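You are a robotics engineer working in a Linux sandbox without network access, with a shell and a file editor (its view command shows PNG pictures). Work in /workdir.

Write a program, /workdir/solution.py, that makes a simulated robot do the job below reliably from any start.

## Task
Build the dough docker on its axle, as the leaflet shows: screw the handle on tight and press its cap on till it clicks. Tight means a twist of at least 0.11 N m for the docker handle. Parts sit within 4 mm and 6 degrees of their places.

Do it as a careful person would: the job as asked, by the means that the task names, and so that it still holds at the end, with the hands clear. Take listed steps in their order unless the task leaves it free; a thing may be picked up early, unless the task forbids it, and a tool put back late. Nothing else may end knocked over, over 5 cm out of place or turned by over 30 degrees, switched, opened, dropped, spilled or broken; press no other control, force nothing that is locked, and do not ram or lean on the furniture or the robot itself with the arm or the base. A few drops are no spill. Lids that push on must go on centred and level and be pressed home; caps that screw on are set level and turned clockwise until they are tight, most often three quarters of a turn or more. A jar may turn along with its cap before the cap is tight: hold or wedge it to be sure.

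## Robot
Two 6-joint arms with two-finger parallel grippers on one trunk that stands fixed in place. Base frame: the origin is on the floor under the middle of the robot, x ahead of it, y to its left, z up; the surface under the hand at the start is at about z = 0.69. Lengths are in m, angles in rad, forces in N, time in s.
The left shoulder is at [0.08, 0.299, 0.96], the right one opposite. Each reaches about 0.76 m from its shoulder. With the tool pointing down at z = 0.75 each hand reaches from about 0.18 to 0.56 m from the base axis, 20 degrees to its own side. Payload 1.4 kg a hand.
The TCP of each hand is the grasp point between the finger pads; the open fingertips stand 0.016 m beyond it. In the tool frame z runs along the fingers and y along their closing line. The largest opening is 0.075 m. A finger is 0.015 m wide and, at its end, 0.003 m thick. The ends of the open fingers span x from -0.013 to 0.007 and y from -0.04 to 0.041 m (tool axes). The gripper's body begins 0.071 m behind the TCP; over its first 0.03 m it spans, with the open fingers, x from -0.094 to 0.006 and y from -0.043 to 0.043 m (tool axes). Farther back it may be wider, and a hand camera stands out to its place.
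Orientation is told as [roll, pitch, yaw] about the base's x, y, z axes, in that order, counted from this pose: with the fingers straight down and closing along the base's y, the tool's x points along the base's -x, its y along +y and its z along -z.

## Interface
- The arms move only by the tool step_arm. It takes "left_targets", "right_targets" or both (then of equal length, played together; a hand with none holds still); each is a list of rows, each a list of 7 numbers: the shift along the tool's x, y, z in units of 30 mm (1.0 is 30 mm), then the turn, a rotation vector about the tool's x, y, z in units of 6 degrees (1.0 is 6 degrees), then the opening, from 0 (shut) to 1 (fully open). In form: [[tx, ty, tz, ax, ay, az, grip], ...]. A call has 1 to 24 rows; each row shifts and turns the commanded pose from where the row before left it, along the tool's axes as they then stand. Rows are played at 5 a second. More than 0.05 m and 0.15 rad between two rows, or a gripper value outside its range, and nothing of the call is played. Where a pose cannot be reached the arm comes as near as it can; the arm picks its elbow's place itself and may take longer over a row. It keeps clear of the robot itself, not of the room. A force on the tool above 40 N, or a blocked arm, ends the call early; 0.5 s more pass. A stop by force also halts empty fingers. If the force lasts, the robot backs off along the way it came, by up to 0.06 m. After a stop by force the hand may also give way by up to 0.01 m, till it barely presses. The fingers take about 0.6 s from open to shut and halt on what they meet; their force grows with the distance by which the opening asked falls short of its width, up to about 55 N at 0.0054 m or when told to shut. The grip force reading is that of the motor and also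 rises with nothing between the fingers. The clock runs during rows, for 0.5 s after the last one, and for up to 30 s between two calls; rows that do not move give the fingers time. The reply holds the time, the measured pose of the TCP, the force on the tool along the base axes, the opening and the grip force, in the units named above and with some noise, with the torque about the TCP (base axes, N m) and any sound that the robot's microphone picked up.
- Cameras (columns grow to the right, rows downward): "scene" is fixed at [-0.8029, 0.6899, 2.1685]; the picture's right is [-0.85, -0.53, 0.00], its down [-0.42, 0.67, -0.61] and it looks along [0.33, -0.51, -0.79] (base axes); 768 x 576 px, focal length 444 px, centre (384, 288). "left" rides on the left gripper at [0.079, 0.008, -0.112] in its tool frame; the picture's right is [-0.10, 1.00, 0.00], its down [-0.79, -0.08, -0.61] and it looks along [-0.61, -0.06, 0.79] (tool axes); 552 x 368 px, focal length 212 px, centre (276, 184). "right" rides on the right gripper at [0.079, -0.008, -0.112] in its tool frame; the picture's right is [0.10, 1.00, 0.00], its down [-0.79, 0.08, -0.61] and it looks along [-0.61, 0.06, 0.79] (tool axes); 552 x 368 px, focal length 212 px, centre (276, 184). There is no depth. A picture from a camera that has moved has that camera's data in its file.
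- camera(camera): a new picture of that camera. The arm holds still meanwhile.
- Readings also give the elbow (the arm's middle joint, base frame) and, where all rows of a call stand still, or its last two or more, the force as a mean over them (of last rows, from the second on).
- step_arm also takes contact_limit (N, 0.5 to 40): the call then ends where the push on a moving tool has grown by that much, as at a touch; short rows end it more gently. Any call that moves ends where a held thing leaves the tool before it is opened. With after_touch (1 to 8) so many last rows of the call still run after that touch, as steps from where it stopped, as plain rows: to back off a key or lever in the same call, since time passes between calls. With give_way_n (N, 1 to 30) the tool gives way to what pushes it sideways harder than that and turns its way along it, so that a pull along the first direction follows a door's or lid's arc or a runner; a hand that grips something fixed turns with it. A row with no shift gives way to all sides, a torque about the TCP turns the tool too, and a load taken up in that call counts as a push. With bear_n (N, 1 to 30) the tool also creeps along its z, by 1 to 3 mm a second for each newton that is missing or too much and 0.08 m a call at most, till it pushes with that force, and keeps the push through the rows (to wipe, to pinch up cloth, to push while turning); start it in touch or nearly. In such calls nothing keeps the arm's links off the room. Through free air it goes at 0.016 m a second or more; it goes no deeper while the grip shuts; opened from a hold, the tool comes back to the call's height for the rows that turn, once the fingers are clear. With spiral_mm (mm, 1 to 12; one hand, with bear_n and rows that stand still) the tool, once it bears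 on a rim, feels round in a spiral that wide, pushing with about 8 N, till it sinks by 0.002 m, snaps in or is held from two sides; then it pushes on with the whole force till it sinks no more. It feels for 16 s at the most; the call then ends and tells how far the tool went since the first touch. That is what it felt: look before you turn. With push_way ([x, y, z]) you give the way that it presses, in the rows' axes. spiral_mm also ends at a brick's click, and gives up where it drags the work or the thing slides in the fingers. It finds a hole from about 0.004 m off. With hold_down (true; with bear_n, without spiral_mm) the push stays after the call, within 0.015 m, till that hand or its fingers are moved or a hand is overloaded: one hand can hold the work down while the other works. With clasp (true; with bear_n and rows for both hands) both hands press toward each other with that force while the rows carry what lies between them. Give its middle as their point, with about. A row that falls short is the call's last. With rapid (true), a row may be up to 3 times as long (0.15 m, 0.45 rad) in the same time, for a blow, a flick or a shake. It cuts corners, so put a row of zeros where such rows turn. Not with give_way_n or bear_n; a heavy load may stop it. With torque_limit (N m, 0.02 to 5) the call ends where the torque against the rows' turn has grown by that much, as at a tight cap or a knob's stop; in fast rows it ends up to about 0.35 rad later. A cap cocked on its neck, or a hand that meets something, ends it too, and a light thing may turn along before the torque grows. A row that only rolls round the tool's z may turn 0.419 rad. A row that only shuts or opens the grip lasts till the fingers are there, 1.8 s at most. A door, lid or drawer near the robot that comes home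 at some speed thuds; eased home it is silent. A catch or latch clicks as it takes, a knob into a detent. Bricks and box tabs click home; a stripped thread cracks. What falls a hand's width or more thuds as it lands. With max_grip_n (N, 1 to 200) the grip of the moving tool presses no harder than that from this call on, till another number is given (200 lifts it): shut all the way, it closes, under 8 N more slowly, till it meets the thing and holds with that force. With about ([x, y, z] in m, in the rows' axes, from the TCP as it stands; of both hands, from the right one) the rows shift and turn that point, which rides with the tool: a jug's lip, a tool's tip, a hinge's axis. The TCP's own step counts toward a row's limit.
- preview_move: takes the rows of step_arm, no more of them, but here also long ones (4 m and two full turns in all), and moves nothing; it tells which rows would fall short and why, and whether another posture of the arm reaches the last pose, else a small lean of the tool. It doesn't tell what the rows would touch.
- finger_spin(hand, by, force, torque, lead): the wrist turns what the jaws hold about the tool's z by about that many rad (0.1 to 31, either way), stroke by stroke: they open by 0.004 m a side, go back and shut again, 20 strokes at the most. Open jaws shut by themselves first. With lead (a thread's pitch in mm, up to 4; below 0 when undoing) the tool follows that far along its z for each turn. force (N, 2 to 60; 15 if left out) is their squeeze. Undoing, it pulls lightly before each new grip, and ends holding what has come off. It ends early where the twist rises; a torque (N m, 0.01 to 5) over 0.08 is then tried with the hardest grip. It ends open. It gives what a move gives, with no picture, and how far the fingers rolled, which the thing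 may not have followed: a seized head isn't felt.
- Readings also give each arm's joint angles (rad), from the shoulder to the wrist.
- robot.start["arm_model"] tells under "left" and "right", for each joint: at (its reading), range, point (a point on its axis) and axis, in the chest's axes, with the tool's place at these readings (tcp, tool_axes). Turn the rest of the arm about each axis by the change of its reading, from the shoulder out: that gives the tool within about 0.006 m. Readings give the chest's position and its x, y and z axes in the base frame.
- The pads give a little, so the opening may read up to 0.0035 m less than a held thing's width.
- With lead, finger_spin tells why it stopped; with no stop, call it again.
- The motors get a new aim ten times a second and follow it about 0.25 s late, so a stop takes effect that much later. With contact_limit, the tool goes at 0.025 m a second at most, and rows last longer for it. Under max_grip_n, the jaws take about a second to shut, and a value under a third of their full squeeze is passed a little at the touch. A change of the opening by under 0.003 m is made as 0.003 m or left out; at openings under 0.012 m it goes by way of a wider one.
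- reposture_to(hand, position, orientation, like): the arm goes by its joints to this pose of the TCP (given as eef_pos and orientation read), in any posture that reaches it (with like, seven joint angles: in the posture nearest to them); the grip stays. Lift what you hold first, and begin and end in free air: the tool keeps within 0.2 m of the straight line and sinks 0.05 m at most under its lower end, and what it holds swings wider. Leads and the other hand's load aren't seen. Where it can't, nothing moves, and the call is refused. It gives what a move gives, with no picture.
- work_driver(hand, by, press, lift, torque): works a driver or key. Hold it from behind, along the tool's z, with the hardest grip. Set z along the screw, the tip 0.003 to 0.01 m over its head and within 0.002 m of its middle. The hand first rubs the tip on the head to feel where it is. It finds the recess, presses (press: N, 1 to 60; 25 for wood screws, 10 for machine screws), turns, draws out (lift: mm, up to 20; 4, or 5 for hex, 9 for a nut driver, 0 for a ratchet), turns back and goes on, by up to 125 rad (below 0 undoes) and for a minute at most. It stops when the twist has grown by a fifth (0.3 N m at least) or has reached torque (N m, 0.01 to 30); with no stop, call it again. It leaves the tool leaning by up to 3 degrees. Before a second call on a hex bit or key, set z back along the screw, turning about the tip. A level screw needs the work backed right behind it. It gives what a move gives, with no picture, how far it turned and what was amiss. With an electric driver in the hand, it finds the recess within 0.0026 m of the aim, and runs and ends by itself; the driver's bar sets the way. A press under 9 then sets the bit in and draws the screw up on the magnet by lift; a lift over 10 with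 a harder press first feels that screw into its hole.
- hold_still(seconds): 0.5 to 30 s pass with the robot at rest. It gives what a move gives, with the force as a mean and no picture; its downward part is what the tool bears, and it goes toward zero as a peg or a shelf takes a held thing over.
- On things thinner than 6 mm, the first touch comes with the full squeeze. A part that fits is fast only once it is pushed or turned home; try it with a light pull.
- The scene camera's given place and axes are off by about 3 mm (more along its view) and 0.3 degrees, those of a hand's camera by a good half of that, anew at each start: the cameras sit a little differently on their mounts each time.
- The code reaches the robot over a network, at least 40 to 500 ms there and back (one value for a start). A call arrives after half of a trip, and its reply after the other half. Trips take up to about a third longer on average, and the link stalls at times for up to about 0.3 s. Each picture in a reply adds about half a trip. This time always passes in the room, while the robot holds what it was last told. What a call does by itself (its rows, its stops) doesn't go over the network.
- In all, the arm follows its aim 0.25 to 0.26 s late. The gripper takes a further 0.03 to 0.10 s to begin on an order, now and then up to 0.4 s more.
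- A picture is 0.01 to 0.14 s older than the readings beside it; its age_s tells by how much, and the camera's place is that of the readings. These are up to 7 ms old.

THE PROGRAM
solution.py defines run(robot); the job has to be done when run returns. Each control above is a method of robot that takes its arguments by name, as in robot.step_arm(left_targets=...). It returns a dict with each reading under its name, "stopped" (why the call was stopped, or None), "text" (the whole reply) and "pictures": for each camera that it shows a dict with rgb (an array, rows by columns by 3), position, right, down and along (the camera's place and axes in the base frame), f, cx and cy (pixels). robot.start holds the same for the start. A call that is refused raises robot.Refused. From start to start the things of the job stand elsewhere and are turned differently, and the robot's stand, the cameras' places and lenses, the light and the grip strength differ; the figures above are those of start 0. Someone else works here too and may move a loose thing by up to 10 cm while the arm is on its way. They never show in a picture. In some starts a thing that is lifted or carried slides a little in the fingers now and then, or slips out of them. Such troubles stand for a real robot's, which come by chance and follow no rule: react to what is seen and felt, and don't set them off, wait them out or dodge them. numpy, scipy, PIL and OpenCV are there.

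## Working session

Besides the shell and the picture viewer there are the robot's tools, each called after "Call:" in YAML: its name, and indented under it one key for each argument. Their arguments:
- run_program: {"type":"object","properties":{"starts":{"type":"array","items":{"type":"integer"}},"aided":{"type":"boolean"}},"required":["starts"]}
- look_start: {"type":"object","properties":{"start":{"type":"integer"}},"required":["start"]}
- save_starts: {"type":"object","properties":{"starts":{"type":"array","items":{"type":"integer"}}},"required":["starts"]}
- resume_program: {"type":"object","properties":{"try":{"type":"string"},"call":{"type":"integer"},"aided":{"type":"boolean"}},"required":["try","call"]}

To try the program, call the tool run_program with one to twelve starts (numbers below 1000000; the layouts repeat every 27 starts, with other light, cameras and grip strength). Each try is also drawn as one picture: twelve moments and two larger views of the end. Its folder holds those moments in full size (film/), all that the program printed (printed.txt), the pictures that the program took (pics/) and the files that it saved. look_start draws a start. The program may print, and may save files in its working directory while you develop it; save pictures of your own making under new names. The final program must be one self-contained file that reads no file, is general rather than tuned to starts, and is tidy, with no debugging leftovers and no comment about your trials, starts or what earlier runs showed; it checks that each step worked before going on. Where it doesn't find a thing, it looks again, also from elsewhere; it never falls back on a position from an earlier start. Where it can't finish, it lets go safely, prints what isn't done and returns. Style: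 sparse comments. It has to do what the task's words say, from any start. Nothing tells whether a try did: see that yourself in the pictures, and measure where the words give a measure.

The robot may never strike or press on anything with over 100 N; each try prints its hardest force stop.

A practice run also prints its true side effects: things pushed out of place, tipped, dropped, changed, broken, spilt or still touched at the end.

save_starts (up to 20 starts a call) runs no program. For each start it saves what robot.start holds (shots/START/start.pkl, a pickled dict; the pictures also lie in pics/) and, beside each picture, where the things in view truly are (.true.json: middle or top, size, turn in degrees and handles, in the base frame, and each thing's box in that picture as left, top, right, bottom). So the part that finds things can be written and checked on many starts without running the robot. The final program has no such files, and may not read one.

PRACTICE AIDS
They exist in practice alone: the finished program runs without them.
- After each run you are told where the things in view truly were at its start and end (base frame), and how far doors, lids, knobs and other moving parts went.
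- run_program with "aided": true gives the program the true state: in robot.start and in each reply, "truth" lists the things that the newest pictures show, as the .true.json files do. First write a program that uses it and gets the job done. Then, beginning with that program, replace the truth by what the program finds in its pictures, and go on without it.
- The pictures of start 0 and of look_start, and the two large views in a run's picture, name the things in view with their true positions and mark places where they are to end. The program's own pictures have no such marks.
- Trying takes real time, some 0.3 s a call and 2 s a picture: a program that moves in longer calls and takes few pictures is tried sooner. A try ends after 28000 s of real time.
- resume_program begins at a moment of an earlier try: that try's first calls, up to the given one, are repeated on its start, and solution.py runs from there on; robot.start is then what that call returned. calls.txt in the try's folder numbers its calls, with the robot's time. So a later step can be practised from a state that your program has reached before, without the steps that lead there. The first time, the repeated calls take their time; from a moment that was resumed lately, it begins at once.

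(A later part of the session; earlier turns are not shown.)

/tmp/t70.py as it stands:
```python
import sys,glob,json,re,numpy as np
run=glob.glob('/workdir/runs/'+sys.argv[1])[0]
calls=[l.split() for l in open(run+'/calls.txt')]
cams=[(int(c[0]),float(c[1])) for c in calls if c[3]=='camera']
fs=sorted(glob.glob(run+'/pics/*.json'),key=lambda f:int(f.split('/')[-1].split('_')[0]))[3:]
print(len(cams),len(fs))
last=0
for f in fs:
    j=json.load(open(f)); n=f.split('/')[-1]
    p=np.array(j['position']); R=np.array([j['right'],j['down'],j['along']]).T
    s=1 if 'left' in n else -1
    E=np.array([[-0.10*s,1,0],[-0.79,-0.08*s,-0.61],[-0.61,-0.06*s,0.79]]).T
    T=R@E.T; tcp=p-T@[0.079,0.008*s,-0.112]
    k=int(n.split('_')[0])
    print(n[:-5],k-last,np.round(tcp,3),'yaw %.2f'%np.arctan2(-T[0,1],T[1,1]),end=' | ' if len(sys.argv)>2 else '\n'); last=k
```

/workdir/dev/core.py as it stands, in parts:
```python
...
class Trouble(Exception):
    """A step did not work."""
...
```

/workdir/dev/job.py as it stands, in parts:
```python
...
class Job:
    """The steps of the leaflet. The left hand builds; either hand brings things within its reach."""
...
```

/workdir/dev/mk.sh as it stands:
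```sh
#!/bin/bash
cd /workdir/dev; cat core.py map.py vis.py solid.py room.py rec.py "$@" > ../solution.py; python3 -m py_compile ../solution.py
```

View /tmp/v153.png

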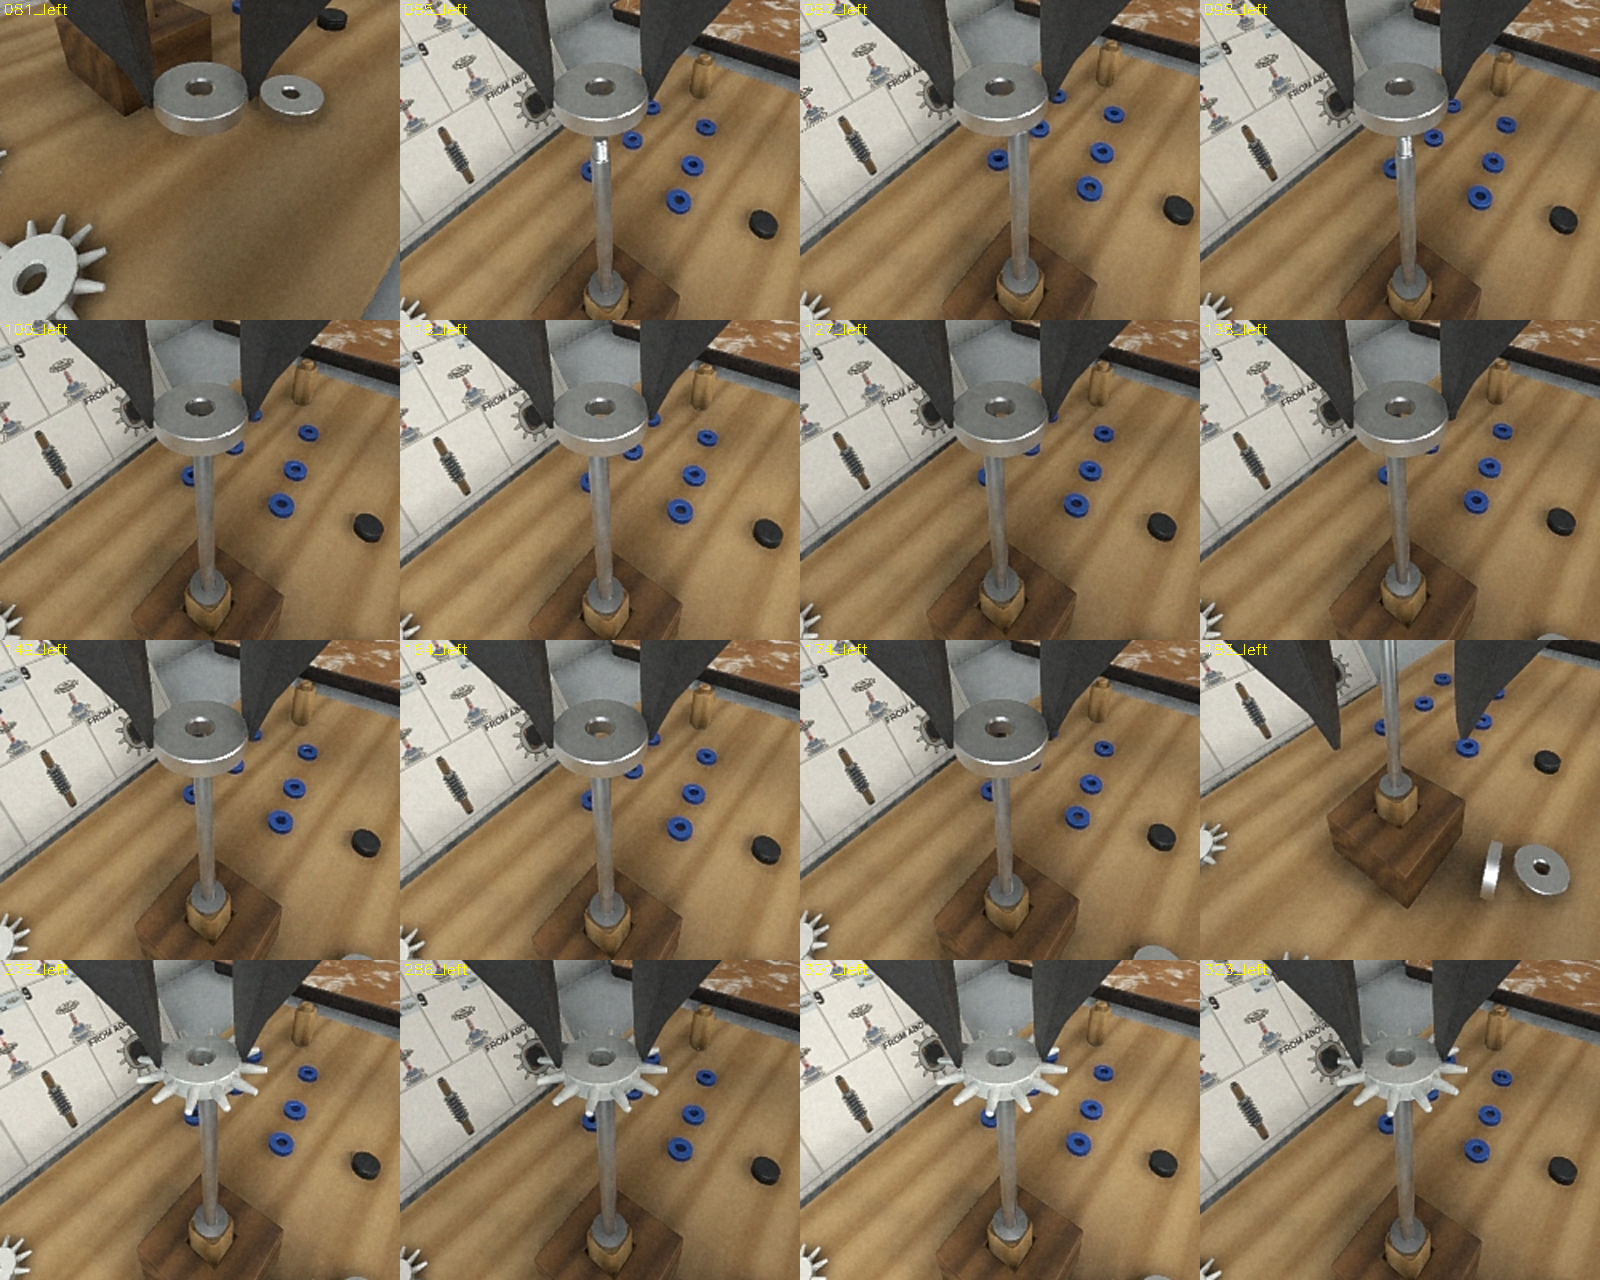

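View /tmp/v154.png

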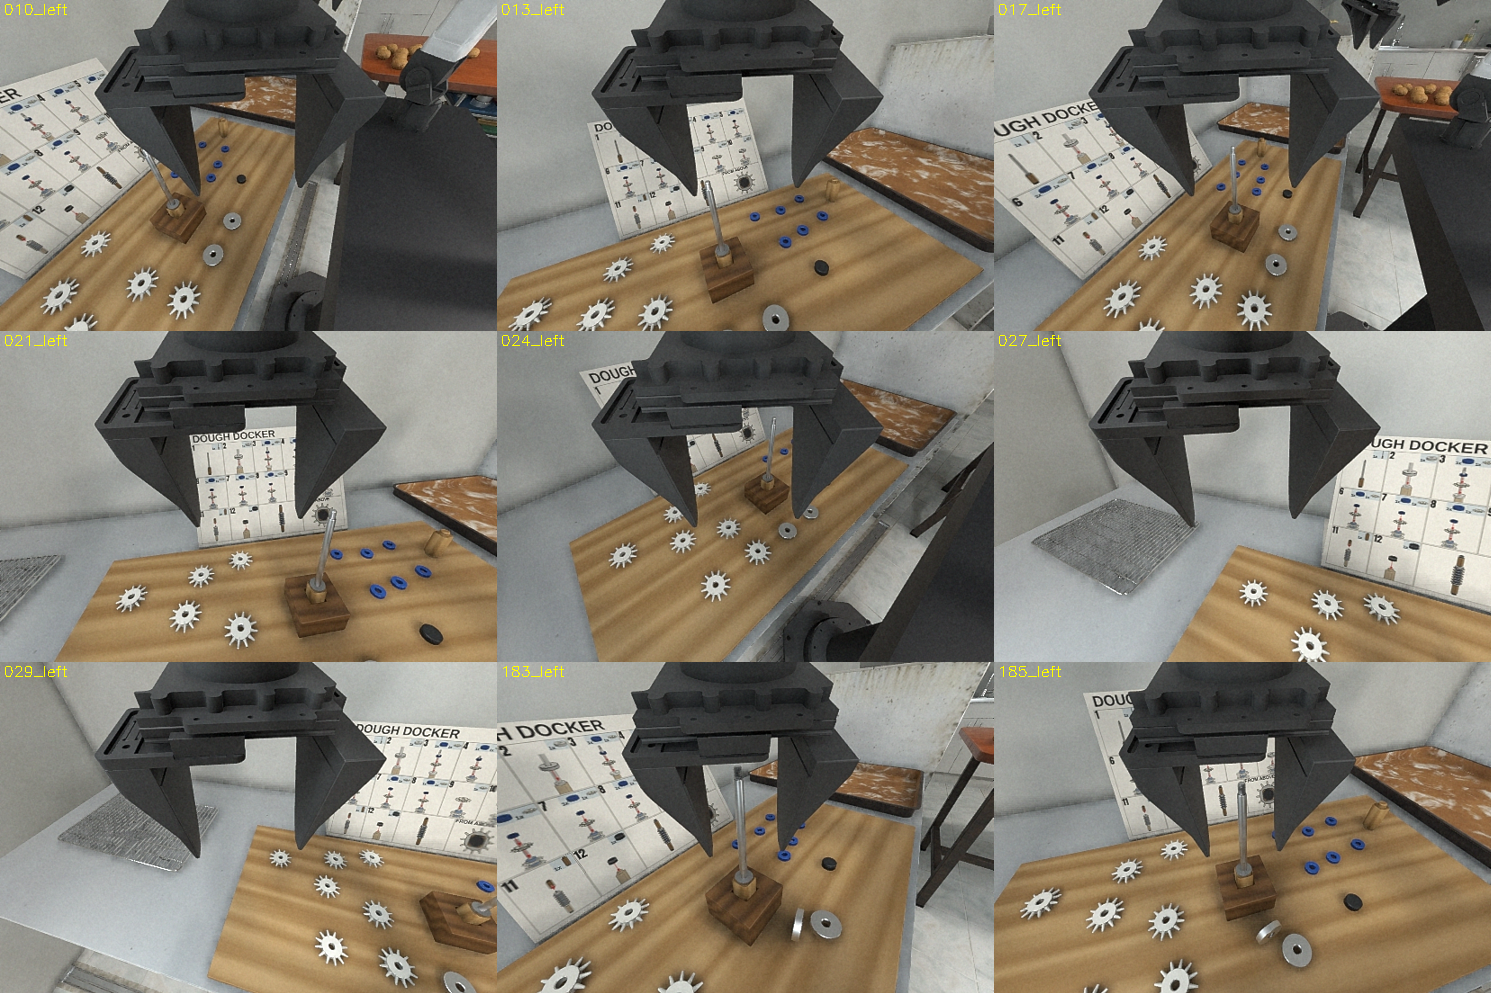

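```bash
cd /workdir/dev; cat map.py; cat solid.py; cat rec.py; cat replay.py
```

```text
class Picture:
    """A hand camera's picture with the pose that the arm's model gives for it."""

    FINGER = np.array([[.0045, 0, .017], [-.002, 0, .017], [.0045, .003, .017], [.005, .011, -.012], [.005, 0, -.012],
                       [-.016, 0, -.008], [-.016, .011, -.008], [.005, .028, -.034], [.005, 0, -.06],
                       [-.012, .038, -.06], [-.06, 0, -.06], [.005, .02, -.06]])

    def __init__(self, shot, arm, q):
        self.rgb = shot['rgb'].astype(np.float32)
        self.f, self.centre = shot['f'], np.array([shot['cx'], shot['cy']]) - 0.5
        self.arm, self.q, self.play = arm, q, arm.play.copy()
        self.seen, self.settled = [], False
        self.place()
        self.free = self.unmasked(arm.width)

    @cached_property
    def edges(self):
        light = np.log(self.rgb + 8)
        return np.tanh((light - smooth(light, self.free, 2.5)) / 0.15) * self.free[..., None]

    @cached_property
    def slopes(self):
        fields = np.dstack([np.log(self.rgb + 8).mean(2), 2 * warmth(self.rgb)])
        return np.dstack(np.gradient(cv2.GaussianBlur(fields, (0, 0), 0.6), axis=(1, 0)))

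    def forget(self):
        self.rgb = self.edges = self.slopes = self.free = None

    def place(self):
        self.tcp, self.tool, self.J, self.p, self.R, self.terms = self.arm.model(self.q, self.play)

    def unmasked(self, width):
        mask = np.zeros(self.rgb.shape[:2], np.uint8)
        for sign in (-1, 1):
            uv = self.pixels(self.tcp + ((self.FINGER + [0, width / 2, 0]) * [1, sign, 1]) @ self.tool.T)
            for part in (uv[:7], uv[3:]):
                cv2.fillConvexPoly(mask, cv2.convexHull(np.round(part).astype(np.int32)), 1)
        mask[255:, 105:460] = 1
        return cv2.dilate(mask, np.ones((7, 7), np.uint8)) == 0

    def hide(self, points):
        if ((points - self.p) @ self.R[:, 2]).min() > 0.01:
            hull = cv2.convexHull(np.round(np.clip(self.pixels(points), -9999, 9999)).astype(np.int32))
            self.free = cv2.fillConvexPoly(self.free.astype(np.uint8), hull, 0) > 0

    def pixels(self, points):
        X = (np.asarray(points) - self.p) @ self.R
        return self.centre + self.f * X[..., :2] / np.maximum(X[..., 2:], 1e-3)

    def rays(self, uv):
        uv = (np.asarray(uv, float) - self.centre) / self.f
        return np.concatenate([uv, np.ones_like(uv[..., :1])], -1) @ self.R.T

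    def hit(self, uv, z):
        d = self.rays(uv)
        return self.p + d * ((z - self.p[2]) / d[..., 2:])

    def shows(self, points):
        u, v = np.moveaxis(np.round(self.pixels(points)).astype(int), -1, 0)
        height, width = self.free.shape
        inside = (u >= 0) & (u < width) & (v >= 0) & (v < height)
        return inside & self.free[v % height, u % width]

    def colour_at(self, points):
        u, v = np.moveaxis(np.round(self.pixels(points)).astype(int), -1, 0)
        height, width = self.free.shape
        return self.rgb[v % height, u % width]

    def warmth_at(self, points):
        return warmth(self.colour_at(points))


class Mark:
    """A thing's place in the map."""

    def __init__(self, kind, p, spread):
        self.kind, self.p = kind, np.array(p, float)
        self.prior, self.spread = self.p.copy(), np.array(spread, float)
        self.here, self.up, self.spin, self.hits, self.failures = True, np.eye(3), 0.0, 0, 0
        self.upturned = False

    @property
    def on_side(self):
        return self.up[2, 2] < 0.5


class Touch:
    """A point of the tool that bears on something of known height."""

    def __init__(self, arm, point, z):
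        self.arm, self.q, self.play, self.point, self.z = arm, arm.q, arm.play.copy(), point, z

    def excess(self):
        """How much too high the arm's model has the point, and how that changes with its terms."""
        p, R, *_, terms = self.arm.model(self.q, self.play)
        return (p + R @ self.point)[2] - self.z, np.r_[UP, cross(R @ self.point, UP)] @ terms[:, :-6]


class Map:
    """Fits both arms' error terms and all marks to every picture and touch so far."""

    JITTER = 0.0012

    def __init__(self, arms):
        self.arms, self.marks, self.pictures, self.touches = arms, [], [], []
        self.cover = np.eye(2 * Arm.TERMS)

    def add(self, kind, p, spread=(0.05, 0.05, 2e-4)):
        mark = Mark(kind, p, spread)
        mark.column = len(self.cover)
        self.marks.append(mark)
        self.cover = np.pad(self.cover, (0, 3))
        self.cover[-3:, -3:] = np.diag(mark.spread ** 2)
        return mark

    def of(self, kind):
        return [m for m in self.marks if m.kind == kind and m.here]

    def record(self, picture, mark, find):
        picture.seen.append((mark, find.uv, 0.6 if isinstance(find, Outline) else 0.1 + 0.55 * find.misfit))
        mark.hits += 1
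        if mark.kind in PERIODS:
            mark.spin = find.spin

    def loosen(self, mark):
        """Let a mark find its place anew."""
        mark.prior, mark.hits = mark.p.copy(), 0
        for picture in self.pictures:
            picture.seen = [seen for seen in picture.seen if seen[0] is not mark]
        self.adjust()

    def keep(self, picture):
        self.pictures.append(picture)
        self.adjust(3 if len(self.pictures) < 15 else 1)

    def feel(self, touch):
        """Take a touch in, unless it is far off; returns the height that the model still has too much there."""
        if abs(touch.excess()[0]) > 0.008:
            return 0.0
        self.touches.append(touch)
        self.adjust(2)
        return touch.excess()[0]

    def expect(self, picture, marks):
        """Pixels of the marks, their change with all unknowns, and the scatter from the joints' jitter."""
        P = np.array([m.p for m in marks])
        X = (P - picture.p) @ picture.R
        D = picture.f / X[:, 2, None, None] * (picture.R.T[:2] - X[:, :2, None] / X[:, 2, None, None] * picture.R[:, 2])
        by_twist = np.concatenate([-D, cross(D, (P - picture.tcp)[:, None])], 2).reshape(-1, 6)
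        A = np.zeros((2 * len(marks), len(self.cover)))
        first = self.arms.index(picture.arm) * Arm.TERMS
        A[:, first:first + Arm.TERMS] = by_twist @ picture.terms
        for i, mark in enumerate(marks):
            A[2 * i:2 * i + 2, mark.column:mark.column + 3] = D[i]
        jitter = self.JITTER * by_twist @ picture.J
        return picture.pixels(P).ravel(), A, jitter @ jitter.T

    def adjust(self, rounds=1):
        for _ in range(rounds):
            spread = np.concatenate([np.ones(2 * Arm.TERMS)] + [m.spread for m in self.marks])
            H = np.diag(spread ** -2.0)
            g = -np.concatenate([a.theta for a in self.arms] + [m.p - m.prior for m in self.marks]) / spread ** 2
            for picture in self.pictures:
                if not picture.seen:
                    continue
                picture.place()
                marks, uv, sigma = zip(*picture.seen)
                expected, A, jitter = self.expect(picture, marks)
                error, noise = np.ravel(uv) - expected, np.repeat(sigma, 2) ** 2
                rest = noise * np.linalg.solve(jitter + np.diag(noise), error)
                picture.error = error  #D
                if picture.settled:
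                    noise = noise * np.repeat(1 + (rest ** 2 / noise).reshape(-1, 2).sum(1) / 8, 2)
                picture.settled = True
                weighted = np.linalg.solve(jitter + np.diag(noise), A).T
                H += weighted @ A
                g += weighted @ error
            for touch in self.touches:
                excess, row = touch.excess()
                terms = self.arms.index(touch.arm) * Arm.TERMS + np.arange(len(row))
                weighted = row / (0.0005 ** 2 + excess ** 2 / 16)
                H[np.ix_(terms, terms)] += np.outer(weighted, row)
                g[terms] -= weighted * excess
            self.cover = np.linalg.inv(H)
            step = self.cover @ g
            for i, arm in enumerate(self.arms):
                arm.theta = arm.theta + step[i * Arm.TERMS:(i + 1) * Arm.TERMS]
            for mark in self.marks:
                mark.p += step[mark.column:mark.column + 3]
        for picture in self.pictures[-20:]:
            picture.place()

    def match(self, picture, finds):
        """Pairs of find and mark that agree with one another and with what is known."""
        marks = [m for m in self.marks if m.here and (m.p - picture.p) @ picture.R[:, 2] > 0.03]
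        if not marks or not finds:
            return {}
        expected, A, jitter = self.expect(picture, marks)
        cover = A @ self.cover @ A.T + 4 * jitter + np.eye(len(A))
        uv = np.array([f.uv for f in finds])
        alike = np.array([[f.kind == m.kind for m in marks] for f in finds])
        index = np.arange(len(marks))

        def gaps(mean, cover, allowed):
            blocks = cover.reshape(len(marks), 2, len(marks), 2)[index, :, index]
            d = uv[:, None] - mean.reshape(-1, 2)
            return np.where(allowed, np.einsum('fmi,mij,fmj->fm', d, np.linalg.inv(blocks), d), np.inf)

        def grow(i, j):
            mean, C, allowed, pairs, score = expected, cover, alike.copy(), {}, 0.0
            gap = gaps(mean, C, allowed)
            while gap[i, j] < 25:
                pairs[i], score = marks[j], score + 30 - gap[i, j]
                allowed[i], allowed[:, j] = False, False
                two = slice(2 * j, 2 * j + 2)
                gain = C[:, two] @ np.linalg.inv(C[two, two])
                mean, C = mean + gain @ (uv[i] - mean[two]), C - gain @ C[two] + 1e-6 * np.eye(len(C))
                gap = gaps(mean, C, allowed)
                i, j = np.unravel_index(gap.argmin(), gap.shape)
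            return score, pairs

        first = gaps(expected, cover, alike)
        seeds = [np.unravel_index(k, first.shape) for k in np.argsort(first, axis=None)[:40]]
        return max((grow(i, j) for i, j in seeds), key=lambda result: result[0])[1]


def square(half, corner, heights):
    return np.array([np.sqrt(2) * (half - corner) * heading(a) + corner * heading(a + b) + z * UP
                     for a in np.pi / 4 + np.arange(4) * np.pi / 2 for b in np.linspace(-1, 1, 4) * np.pi / 4 for z in heights])


# Convex pieces from the top down, each with the weight of its outline.
SOLIDS = {
    'handle': [(circle(0.0076, [0.035]), 1), (circle(0.0076, [0.035, 0.027]), 1), (square(0.0126, 0.0062, [0.027]), 1),
               (square(0.0126, 0.0062, [0.027, -0.029]), 1), (circle(0.012, [-0.029, -0.035]), 0.7)],
    'tip': [(np.vstack([circle(0.003, [0]), circle(0.004, [-0.002, -0.012])]), 3), (circle(0.0048, [-0.012, -0.04]), 1)],
    'block': [(circle(0.0048, [0.16, 0.0275]), 1), (circle(0.0125, [0.0275]), 1), (square(0.038, 0.0005, [0]), 0.5),
              (square(0.038, 0.0005, [0, -0.045]), 1)]}
SOLIDS['rod'], SOLIDS['mounted'] = SOLIDS['block'][:2], SOLIDS['handle']
SOLIDS.update({kind: [(circle(radius, [height / 2, -height / 2]), 1)] for kind, (radius, _, height) in SHAPES.items()})
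ON_SIDE = rot([0, np.pi / 2, 0])


def contour(picture, kind, p, axes):
    """Pixels, normals and weights along the visible outlines of a solid's pieces."""
    samples, fronts = [], []
    for points, weight in SOLIDS[kind][::1 if (picture.p - p) @ axes[:, 2] > 0 else -1]:
        uv = picture.pixels(p + points @ axes.T)
        hull = uv[cv2.convexHull(uv.astype(np.float32), returnPoints=False)[:, 0]]
        edges = np.vstack([hull[1:], hull[:1]]) - hull
        lengths = norm(edges) + 1e-9
        inward, ends = edges[:, ::-1] * [-1, 1] / lengths[:, None], np.cumsum(lengths)
        along = (np.arange(60) + 0.5) / 60 * ends[-1]
        k = np.searchsorted(ends, along)
        at = hull[k] + edges[k] * (1 - (ends[k] - along) / lengths[k])[:, None]
        shown = np.full(60, weight * ends[-1])
        for normals, offsets in fronts:
            shown *= np.clip(-(at @ normals.T - offsets).min(1) - 0.2, 0, 1)
        fronts.append((inward, (inward * hull).sum(1)))
        samples.append(np.column_stack([at, inward[k], shown]))
    samples = np.vstack(samples).astype(np.float32)
    return samples[samples[:, 4] > 0]


def edginess(picture, samples, shifts, faint=0.04):
    """For each shift, how well the picture's edges run along the contour: 0 to 1."""
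    uv = (samples[:, :2] + shifts[:, None]).astype(np.float32)
    slopes = cv2.remap(picture.slopes, uv, None, cv2.INTER_CUBIC if len(shifts) == 1 else cv2.INTER_LINEAR)
    normal, other = samples[:, 2], samples[:, 3]
    a, b, c, d = np.moveaxis(slopes, -1, 0)
    across = np.square(a * normal + c * other) + np.square(b * normal + d * other)
    sharp = np.sqrt(across) / (np.sqrt(3 * (a * a + b * b + c * c + d * d) - 2 * across) + faint)
    free = cv2.remap(picture.free.view(np.uint8), uv, None, cv2.INTER_NEAREST)
    return np.where(free, sharp, 0.02 / (0.02 + faint)) @ samples[:, 4] / samples[:, 4].sum()


class Outline:
    """A solid fitted to a picture's edges near p: level, or with a hinge sliding along its axis and tipping about p."""

    def __init__(self, picture, kind, p, up, reach, spin=0.0, turning=False, hinge=None):
        self.kind, still = kind, np.zeros((1, 2))
        span = int(reach * picture.f / norm(p - picture.p)) + 1
        shifts = np.mgrid[-span:span + 1, -span:span + 1].reshape(2, -1).T
        shifts = shifts[norm(shifts) <= span]

        def pose(v):
            axes = up if hinge is None else rot(0.04 * v[3] * hinge) @ up
            normal = UP if hinge is None else cross(axes[:, 2], hinge)
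            ray = picture.rays(picture.pixels(p) + v[:2])
            return picture.p + ray * ((p - picture.p) @ normal) / (ray @ normal), axes, 0.1 * v[2]

        def score(v, shifts=still, faint=0.15):
            at, axes, turn = pose(v)
            self.samples = contour(picture, kind, at, rot([0, 0, turn]) @ axes)
            return edginess(picture, self.samples, shifts, faint)

        tries = []
        turns = spin + np.arange(-4, 4) * np.pi / 16 if turning else [spin]
        for turn, tip in itertools.product(turns, [0] if hinge is None else range(-8, 9)):
            scores = score(np.r_[0, 0, turn / 0.1, tip], shifts, 0.04)
            tries.append((scores.max(), np.r_[shifts[scores.argmax()], turn / 0.1, tip]))
        free = np.eye(4)[[True, True, turning, hinge is not None]]
        ways = [a + b for a, b in itertools.combinations([0 * free[0], *free, *-free], 2) if (a + b).any()]
        results = []
        for _, v in sorted(tries, key=lambda t: -t[0])[:2]:
            best = score(v)[0]
            for step in (0.8, 0.3, 0.1):
                for _ in range(8):
                    better, moved = max(((score(v + step * way)[0], v + step * way) for way in ways), key=lambda t: t[0])
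                    if better <= best:
                        break
                    best, v = better, moved
            results.append((best, v))
        v = max(results, key=lambda t: t[0])[1]
        self.p, self.up, self.spin = pose(v)
        self.misfit, self.uv = 1 - score(v, faint=0.04)[0], picture.pixels(self.p)


def scan(pictures, kind, z, wood, taken=(), up=np.eye(3), plain=None):
    """Where a solid stands out best in all the pictures together, and by how much; wood and plain say where wood is and is not."""
    cell, tile = 0.003, 20
    places = np.stack(np.meshgrid(0.12 + cell * np.arange(200), -0.6 + cell * np.arange(440), [z]), -1)[:, :, 0]
    total, count, strange, marked = np.zeros((4, *places.shape[:2]), np.float32)
    for picture in pictures:
        shown = picture.shows(places) & (norm(places - picture.p) < 0.6)
        scores = np.zeros_like(total)
        for row, column in itertools.product(range(0, 440, tile), range(0, 200, tile)):
            box = np.s_[row:row + tile, column:column + tile]
            if shown[box].any():
                here = places[box][shown[box]]
                samples = contour(picture, kind, here.mean(0), up)[::3]
                scores[box][shown[box]] = edginess(picture, samples, picture.pixels(here) - picture.pixels(here.mean(0)))
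        scores = cv2.dilate(scores, np.ones((3, 3), np.uint8))[..., None]
        total += shown * (scores - smooth(scores, shown, 6))[..., 0]
        count += shown
        strange += shown * (picture.shows(places[:, :, None] + wood) & (picture.warmth_at(places[:, :, None] + wood) < 0.3)).mean(2)
        marked += shown if plain is None else shown * cv2.dilate(np.uint8(picture.warmth_at(places + plain) < 0.3), np.ones((3, 3)))
    total = cv2.GaussianBlur(total / (count + 2), (0, 0), 0.8) * np.sqrt(marked / np.maximum(count, 1))
    total[strange > 0.2 * count] = 0
    for p, radius in taken:
        total[norm(places[..., :2] - p[:2]) < radius] = 0
    return places.reshape(-1, 3)[total.argmax()], total.max()


import pickle, time
class Rec:
    def __init__(s, robot):
        s._r=robot; s.start=robot.start; s.Refused=robot.Refused; s.log=[('start',{},robot.start)]; s.n=0; s.out=open('notes.txt','w')
    def __getattr__(s,n):
        f=getattr(s._r,n)
        def g(**kw):
            r=f(**kw); s.n+=1; k=dict(r)
            if r.get('pictures'):
                k['pictures']={a:dict(c,rgb=cv2.imencode('.png',c['rgb'])[1]) for a,c in r['pictures'].items()}
            if 'truth' in r and r['truth']: s.truth=r['truth']
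            s.log.append((n,kw,k))
            if r.get('stopped'): s.note('STOP',n,r['stopped'])
            extra=[l for l in r.get('text','').split('\n') if l and not l.startswith(('clock','left_','right_','chest','left joints','right joints'))]
            extra=[l for l in extra if any(w in l for w in ('heard','short','stopped','left the','meet'))]
            if extra and n!='camera': s.note('TEXT',n,' | '.join(extra))
            return r
        return g
    def note(s,*a):
        with np.printoptions(precision=4,suppress=True,linewidth=200):
            print('[%d]'%s.n,*[round(float(x),4) if isinstance(x,(float,np.floating)) else x for x in a],file=s.out,flush=True)
    def truth_near(s,p):
        T=s.__dict__.get('truth') or s.start.get('truth')
        if not T: return ''
        t=min(T,key=lambda t:norm(p-t['centre']))
        return 'TRUE %s d=%s yaw %s tilt %s'%(t['name'].split()[-1],((p-t['centre'])*1e3).round(1),t['yaw'],t['tilt'])
    def save(s):
        pickle.dump(s.log,open('log.pkl','wb'))
"""replay.py RUN [upto]: runs solution.py against the logged replies (as long as the calls agree)."""
import sys,pickle,numpy as np,cv2
class End(BaseException): pass
class Replay:
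    class Refused(Exception): pass
    def __init__(s,run,upto=1e9):
        s.L=pickle.load(open(run+'/log.pkl','rb')); s.start=s.L[0][2]; s.i=0; s.upto=upto; s.extra=0
    def __getattr__(s,n):
        def kind(n,kw):
            if n!='step_arm': return n
            side='left' if 'left_targets' in kw else 'right'
            return side+('move' if np.abs(np.array(kw[side+'_targets'])[:,:6]).max()>0 else 'jaws')
        def g(**kw):
            want=kind(n,kw)
            if s.i+1>=len(s.L) or s.i>=s.upto: raise End('end of log')
            if want.endswith('move') and kind(*s.L[s.i+1][:2])!=want:
                s.extra=s.__dict__.get('extra',0)+1
                if s.extra>12: raise End('diverged at %d'%s.i)
                return [r for m,k,r in s.L[1:s.i+1] if m=='step_arm'][-1]
            s.extra=0; s.i+=1
            while kind(*s.L[s.i][:2])!=want and kind(*s.L[s.i][:2]).endswith('move'): s.i+=1
            m,k,r=s.L[s.i]
            if kind(m,k)!=want: raise End('call %d differs: %s, logged %s'%(s.i,want,kind(m,k)))
            r=dict(r)
            if r.get('pictures'): r['pictures']={a:dict(c,rgb=cv2.imdecode(c['rgb'],1)) for a,c in r['pictures'].items()}
            return r
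        return g
def load(src='/workdir/solution.py'):
    G={'__name__':'sol'}; exec(compile(open(src).read(),src,'exec'),G); G['Rec'].save=lambda s:None; return G
if __name__=='__main__':
    import os,glob
    run=glob.glob('/workdir/runs/%s*'%sys.argv[1])[0]; os.chdir('/tmp'); G=load()
    try: G['run'](Replay(run,int(sys.argv[2]) if len(sys.argv)>2 else 1e9))
    except End as e: print(e)
```

```bash
cd /workdir/dev; cat > x11.py <<'EOF'


_fit = Job.fit
def _short(self, kind, place, check):
    if len(self.todo) <= 16:
        raise Trouble('enough')
    _fit(self, kind, place, check)
Job.fit = _short
_mate = Job.mate
def _mate2(self, *a):
    self.mates = getattr(self, 'mates', 0) + 1
    if self.mates > 3:
        raise KeyError('enough')
    return _mate(self, *a)
Job.mate = _mate2
EOF
./mk.sh job.py x11.py; python3 -c "print(15+3)"
```

```text
18
```

Call:
run_program:
  starts: [2012]
  aided: true

```text
start 2012: the program ran to its end; ended at 267 s after 112 calls; force stops 0; side effects: none; picture: runs/046_start2012/film.png
truly, at the start (base frame, m): end flange middle [0.354, 0.075, 0.706], turned -90.0 degrees; pin wheel middle [0.592, 0.155, 0.706], turned 102.0 degrees; spacer ring middle [0.569, -0.07, 0.706], turned -56.0 degrees; pin wheel middle [0.363, 0.262, 0.706], turned 12.0 degrees; spacer ring middle [0.559, -0.14, 0.706], turned -22.0 degrees; pin wheel middle [0.536, 0.375, 0.706], turned 44.0 degrees; spacer ring middle [0.574, -0.21, 0.706], turned 12.0 degrees; pin wheel middle [0.446, 0.17, 0.706], turned 104.0 degrees; spacer ring middle [0.469, -0.097, 0.706], turned 41.0 degrees; pin wheel middle [0.484, 0.265, 0.706], turned 63.0 degrees; spacer ring middle [0.479, -0.15, 0.706], turned 80.0 degrees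; pin wheel middle [0.564, 0.243, 0.706], turned -88.0 degrees; spacer ring middle [0.494, -0.22, 0.706], turned 114.0 degrees; pin wheel middle [0.361, 0.158, 0.706], turned -108.0 degrees; end flange middle [0.354, -0.005, 0.706], turned 148.0 degrees; docker handle middle [0.534, -0.285, 0.737], turned -90.0 degrees
truly, at the end (base frame, m): end flange middle [0.459, 0.04, 0.779], turned -91.0 degrees; pin wheel middle [0.592, 0.155, 0.706], turned 102.0 degrees; spacer ring middle [0.569, -0.07, 0.706], turned -56.0 degrees; pin wheel middle [0.363, 0.262, 0.706], turned 12.0 degrees; spacer ring middle [0.559, -0.14, 0.706], turned -22.0 degrees; pin wheel middle [0.536, 0.375, 0.706], turned 44.0 degrees; spacer ring middle [0.574, -0.21, 0.706], turned 12.0 degrees; pin wheel middle [0.459, 0.04, 0.788], turned 89.0 degrees; spacer ring middle [0.469, -0.097, 0.706], turned 41.0 degrees; pin wheel middle [0.484, 0.265, 0.706], turned 63.0 degrees; spacer ring middle [0.479, -0.15, 0.706], turned 80.0 degrees; pin wheel middle [0.564, 0.243, 0.706], turned -88.0 degrees; spacer ring middle [0.494, -0.22, 0.706], turned 114.0 degrees; pin wheel middle [0.361, 0.158, 0.706], turned -108.0 degrees; end flange middle [0.354, -0.005, 0.706], turned 148.0 degrees; docker handle middle [0.534, -0.285, 0.737], turned -90.0 degrees
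```

```bash
cd /workdir; cut -c1-300 runs/046_start2012/notes.txt; python3 /tmp/t70.py 046_start2012 | head -30
```

```text
[7]    new wheel [0.3644 0.1268 0.7065] 0.3832
[7]    new flange [0.3589 0.0427 0.7065] 0.5558
[7]    new wheel [0.4505 0.1395 0.7065] 0.4288
[7]    new flange [ 0.3607 -0.0406  0.7065] 0.5693
[7]    new wheel [0.5677 0.2139 0.7065] 0.5116
[7]    new cap [ 0.4035 -0.1723  0.708 ] 0.3625
[7]    new wheel [0.6026 0.1249 0.7065] 0.5282
[7] look left 7 7 0.0
[9]    new wheel [0.4854 0.2324 0.7065] 0.5893
[9]    new spacer [ 0.484  -0.1365  0.706 ] 0.5379
[9]    new spacer [ 0.4971 -0.1947  0.706 ] 0.5267
[9]    new spacer [ 0.5907 -0.1091  0.706 ] 0.4541
[9] look left 8 8 0.086
[12] look left 7 7 0.0803
[15]    new wheel [0.538  0.3659 0.7065] 0.4584
[15] look left 9 9 0.062
[17]    new wheel [0.3544 0.2516 0.7065] 0.292
[17] look left 8 8 0.1064
[19] look left 4 4 0.0438
[21] look left 7 7 0.0544
[25]    new spacer [ 0.5014 -0.2035  0.706 ] 0.4024
[25]    new spacer [ 0.5687 -0.1216  0.706 ] 0.4025
[25]    new spacer [ 0.5825 -0.1918  0.706 ] 0.439
[25] look right 10 10 0.1574
[27] look right 12 12 0.0825
[30] look right 10 10 0.1224
[33] look right 8 8 0.0997
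[35] look right 8 8 0.1144
[37] look right 4 4 0.0979
[39] look right 5 5 0.1086
[40] locate block [0.453 0.036 0.747] 0.1638 [(0.37, -0.002, 0.001), (0.31, -0.001, -0.001), (0.26, 0.0, 0.0), (0.33, -0.001, 0.001), (0.31, 0.0, 0.001), (0.45, 0.0, 0.001), (0.33, 0.0, -0.001), (0.27, -0.001, -0.002), (0.3, -0.001, -0.002), (0.44, 0.001, -0.002)]
[40] locate tip [0.4545 0.0359 0.919 ] 1.0 [(0.28, 0.003, -0.001), (0.33, -0.011, 0.019), (0.41, 0.004, -0.003), (0.45, -0.0, -0.0), (0.41, -0.001, 0.003), (0.45, 0.002, 0.002)]
[40] locate handle [ 0.531 -0.291  0.737] 0.1136 [(0.47, -0.004, 0.003), (0.45, 0.002, -0.0), (0.48, -0.005, 0.001), (0.46, 0.001, 0.001), (0.45, -0.004, 0.001)]
[40] mark wheel 8 [0.3541 0.1537 0.7066] 0.2437 TRUE wheel d=[-6.9 -4.3  0.6] yaw -108.0 tilt 0
[40] mark flange 8 [0.3471 0.071  0.7064] 0.0 TRUE flange d=[-6.9 -4.   0.4] yaw -90.0 tilt 0
[40] mark wheel 8 [0.4392 0.1662 0.7065] 0.2611 TRUE wheel d=[-6.8 -3.8  0.5] yaw 104.0 tilt 0
[40] mark flange 6 [ 0.3472 -0.0093  0.7064] 0.0 TRUE flange d=[-6.8 -4.3  0.4] yaw 148.0 tilt 0
[40] mark wheel 6 [0.557  0.2399 0.7065] 0.0316 TRUE wheel d=[-7.  -3.1  0.5] yaw -88.0 tilt 0
[40] mark cap 8 [ 0.3845 -0.1299  0.708 ] 0.0 TRUE ring d=[-84.5 -32.9   2. ] yaw 41.0 tilt 0
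[40] mark wheel 7 [0.5857 0.1517 0.7065] 0.2239 TRUE wheel d=[-6.3 -3.3  0.5] yaw 102.0 tilt 0
[40] mark wheel 6 [0.4767 0.2615 0.7065] 0.0555 TRUE wheel d=[-7.3 -3.5  0.5] yaw 63.0 tilt 0
[40] mark spacer 8 [ 0.4637 -0.1014  0.706 ] 0.0 TRUE ring d=[-5.3 -4.4  0. ] yaw 41.0 tilt 0
[40] mark spacer 8 [ 0.4739 -0.1545  0.706 ] 0.0 TRUE ring d=[-5.1 -4.5  0. ] yaw 80.0 tilt 0
[40] mark spacer 8 [ 0.5639 -0.0742  0.706 ] 0.0 TRUE ring d=[-5.1 -4.2 -0. ] yaw -56.0 tilt 0
[40] mark wheel 4 [0.5281 0.3719 0.7065] 0.2489 TRUE wheel d=[-7.9 -3.1  0.5] yaw 44.0 tilt 0
[40] mark wheel 3 [0.3555 0.2579 0.7065] 0.2257 TRUE wheel d=[-7.5 -4.1  0.5] yaw 12.0 tilt 0
[40] mark spacer 7 [ 0.489  -0.2248  0.706 ] 0.0 TRUE ring d=[-5.  -4.8  0. ] yaw 114.0 tilt 0
[40] mark spacer 6 [ 0.5545 -0.1444  0.706 ] 0.0 TRUE ring d=[-4.5 -4.4  0. ] yaw -22.0 tilt 0
[40] mark spacer 6 [ 0.5691 -0.2147  0.706 ] 0.0 TRUE ring d=[-4.9 -4.7 -0. ] yaw 12.0 tilt 0
[40] mark block 8 [0.4522 0.0364 0.7469] -0.0014 TRUE flange d=[ 98.2 -38.6  40.9] yaw -90.0 tilt 0
[40] mark tip 4 [0.4521 0.0363 0.919 ] 0.0 TRUE flange d=[ 98.1 -38.7 213. ] yaw -90.0 tilt 0
[40] mark handle 5 [ 0.5299 -0.29    0.737 ] 0.024 TRUE handle d=[-4.1 -5.  -0. ] yaw -90.0 tilt 0
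[40] CLEARED
[40] plan flange [0.3471 0.071  0.7064] 0.022 ('left', -0.6732, 0.38)
[43]    solid block 0.5426 [-0.5  2.2]
[43]    target 0.6997 (np.True_, array([-0.4095,  3.3975]))
[43] look left 4 4 1.9363
[49] land slant 0.61 drift 0.00 (3.0 -15.5 21.2) (2.0 -1.3 30.7) (1.5 -1.0 13.3) 13.6/3,0/1.1/[-5.4] 6.9/2,0/0.3/[-4.7] 6.0/18,0/5.9/[-0.5]
[49] landed [-2.1185  1.8815 -0.6353] tip -0.9 [-0.7  1.1  5.9] TRUE flange d=[-7.2 -4.2  0.4] yaw -90.0 tilt 0
[50]    target 0.6429 (np.True_, array([-0.2843, -1.3337]))
[50] look left 3 3 1.5115
[50] touch -0.4937
[50] seen [-1.3443  1.7763  0.223 ] -0.0415
[51] shut 0.0386 [-0.386   1.4464  0.0108] [-1.4  0.3  8.5]
[53]    held 0.6923 [-0.2054 -1.2085  0.    ] 0.0 0.2618 w 0.0386 TRUE flange d=[-6.3 -3.   1.3] yaw -90.0 tilt 0
[53]    middle left -0.6042
[53] look left 5 5 1.168
[56]    held 0.8584 [ 1.6579 -0.0027  0.    ] 0.0 0.2618 w 0.0386 TRUE flange d=[-5.8 -3.9 -0.4] yaw -91.0 tilt 5
[56]    solid tip 0.2631 [ 0.6 -0.9]
[56]    solid block 0.4112 [0.1 0.7]
[56] look left 7 7 0.648
[58]    held 0.8472 [ 0.1057 -0.1468 -0.    ] 0.0 0.2618 w 0.0386 TRUE flange d=[-5.1 -2.7  1.3] yaw -92.0 tilt 5
[58]    middle left -0.9811
[58]    solid block 0.4085 [0.5 0.2]
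[58] look left 6 6 0.1676
[61] hover (0, 0.011) [0.4535 0.0365 0.919 ] TRUE flange d=[ -13.5  -10.5 -118. ] yaw -92.0 tilt 5
[63] gauge (-2.4 -0.0 5.9) (-2.1 -0.2 6.1) (-1.4 -0.2 6.1) (-0.1 -0.2 6.1) 9.5/10,0/2.9/[-0.1] 9.3/21,0/3.7/[0.1]
[63] gauged 0.3084
[66]    held 0.8398 [ 0.1433 -0.0947  0.    ] 0.0 0.2618 w 0.0386 TRUE flange d=[-4.6 -4.4  0.7] yaw -92.0 tilt 6
[66]    middle left -1.2169
[66]    solid block 0.4103 [0.  1.3]
[66] look left 6 6 0.6046
[68]    held 0.8312 [-0.0738  0.0728 -0.    ] 0.0 0.2618 w 0.0386 TRUE flange d=[-5.  -3.9  0.8] yaw -91.0 tilt 5
[68]    middle left -1.2984
[68]    solid block 0.4104 [0.3 0.2]
[68] look left 5 5 0.1784
[71] hover (0, 0) [0.4534 0.0365 0.919 ] TRUE flange d=[  -6.6   -2.5 -120. ] yaw -91.0 tilt 5
[73] mate (1.3 -1.1 3.7) (1.0 -0.2 3.5) (0.2 1.2 7.8) (0.2 0.8 6.9) 7.3/0,0/-0.3/[-0.7] -2.4/0,0/1.1/[-1.2]
[74] lower 0.857 [ 0.5375 -0.2403  2.318 ] [-0.6 -0.4  0.7]
[77] stacked flange 0.656 [-0.7994  0.411 ] TRUE flange d=[-5.6 -3.5  0. ] yaw -91.0 tilt 0
[77] plan wheel [0.4395 0.1662 0.7066] 0.022 ('left', -0.5246, 0.38)
[80]    solid block 0.5378 [-1.6 -0.9]
[80]    target 0.4659 (np.True_, array([-0.2023, -0.2522]))
[80] look left 6 6 0.2839
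[85] land slant 0.55 drift 0.11 (-1.6 -8.6 13.8) (-0.4 -1.0 6.6) 6.1/2,0/1.1/[-4.5] 5.6/15,0/3.7/[-0.1] 5.4/19,0/5.5/[-0.1]
[85] landed [-1.4685 -0.7552  7.5994] tip -1.5 [-0.9 -0.3  5.5] TRUE wheel d=[-6.8 -3.7  0.6] yaw 104.0 tilt 0
[88]    target 0.5652 (np.True_, array([-0.0118, -0.3797]))
[88] look left 5 5 0.4546
[88] touch -1.4204
[93] land (0.0 0.0 0.0) (0.1 -0.0 3.4) slant 0.58 drift 0.12 (0.2 -5.6 8.0) (0.2 0.4 11.8) 12.0/0,0/0.8/[-4.1] 6.0/6,0/2.7/[-3.5] 5.5/15,0/3.5/[-0.1] 5.3/19,0/6.1/[0.0]
[93] landed [-0.0727  0.0891  3.3038] tip -1.7 [0.  0.1 6.1] TRUE wheel d=[-5.1 -5.1 -0.1] yaw 104.0 tilt 0
[94]    target 0.6097 (np.True_, array([ 0.201 , -1.0449]))
[94] look left 5 5 0.6387
[94] seen [ 2.5846 -0.3866  2.7611] -1.6454 aim 0.7
[95] shut 0.0324 [ 3.1059 -1.9196  3.2403] [-2.8  0.4  8.1]
[97]    held 0.5965 [-1.393   0.0214 -0.    ] 0.0 0.2661 w 0.0324 TRUE wheel d=[-7.4 -2.   1.6] yaw 104.0 tilt 1
[97]    middle left -1.2877
[97]    solid block 0.5521 [-1.7 -0.7]
[97] look left 5 5 0.3596
[100]    held 0.7195 [-0.1518 -0.2189 -0.    ] 0.0 0.2632 w 0.0324 TRUE wheel d=[-7.8 -1.6  1.6] yaw 90.0 tilt 1
[100]    middle left -1.3921
[100] look left 5 5 0.3459
[102]    held 0.7058 [0.0289 0.1047 0.    ] 0.0 0.2642 w 0.0324 TRUE wheel d=[-6.7 -2.   1.8] yaw 90.0 tilt 1
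[102]    middle left -1.3919
[102] look left 5 5 0.1177
[104] hover (0, 0) [0.4529 0.0364 0.919 ] TRUE flange d=[-6.1 -3.6 31. ] yaw -91.0 tilt 0
[106] mate (1.4 0.9 5.6) (1.1 0.6 5.0) (-0.6 0.9 5.3) 5.4/0,0/0.4/[-1.1] -1.6/0,0/0.1/[-0.6]
[107] lower 0.857 [-0.0935 -0.7303  0.4009] [-0.8  1.   0.2]
[110] stacked wheel 0.5931 [-0.0121  0.2591] TRUE wheel d=[-6.1 -3.6  0. ] yaw 89.0 tilt 0
[110] Traceback (most recent call last):
  File "solution.py", line 2160, in run
    stage()
    ~~~~~^^
  File "solution.py", line 2135, in build
    self.fit(kind, self.thread, self.threaded)
    ~~~~~~~~^^^^^^^^^^^^^^^^^^^^^^^^^^^^^^^^^^
  File "solution.py", line 2171, in _short
    raise Trouble('enough')
<run_path>.Trouble: enough

[112] END ['thread a spacer', 'thread a wheel', 'thread a spacer', 'thread a wheel', 'thread a spacer', 'thread a wheel', 'thread a spacer', 'thread a wheel', 'thread a spacer', 'thread a wheel', 'thread a spacer', 'thread a wheel', 'thread a flange', 'set the handle on', 'tighten it', 'press the ca
29 29
010_left 10 [0.259 0.074 0.998] yaw -1.05
013_left 3 [0.339 0.011 0.997] yaw -0.30
017_left 4 [0.368 0.171 0.99 ] yaw -1.00
021_left 4 [0.393 0.146 0.986] yaw -0.05
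024_left 3 [0.308 0.226 0.976] yaw -0.59
027_left 3 [0.428 0.345 0.989] yaw 0.50
029_left 2 [0.321 0.404 1.   ] yaw 0.36
035_right 6 [ 0.255 -0.075  0.999] yaw 1.05
038_right 3 [ 0.34  -0.002  1.002] yaw 0.33
042_right 4 [ 0.371 -0.165  0.995] yaw 1.02
046_right 4 [ 0.39  -0.139  0.992] yaw 0.07
049_right 3 [ 0.305 -0.219  0.98 ] yaw 0.63
052_right 3 [ 0.42  -0.331  0.99 ] yaw -0.48
054_right 2 [ 0.319 -0.389  0.998] yaw -0.33
060_left 6 [0.35  0.062 0.776] yaw -0.66
069_left 9 [0.348 0.066 0.723] yaw -0.68
073_left 4 [0.347 0.067 0.778] yaw -0.68
077_left 4 [0.458 0.034 0.972] yaw -0.79
079_left 2 [0.463 0.04  0.946] yaw -0.80
089_left 10 [0.455 0.035 0.97 ] yaw -0.79
091_left 2 [0.454 0.034 0.946] yaw -0.79
102_left 11 [0.423 0.068 0.892] yaw -0.79
105_left 3 [0.445 0.165 0.78 ] yaw -0.53
114_left 9 [0.445 0.164 0.737] yaw -0.53
121_left 7 [0.445 0.165 0.725] yaw -0.53
125_left 4 [0.446 0.164 0.78 ] yaw -0.53
128_left 3 [0.459 0.03  0.974] yaw -0.79
131_left 3 [0.461 0.028 0.952] yaw -0.79
140_left 9 [0.427 0.061 0.894] yaw -0.80
```

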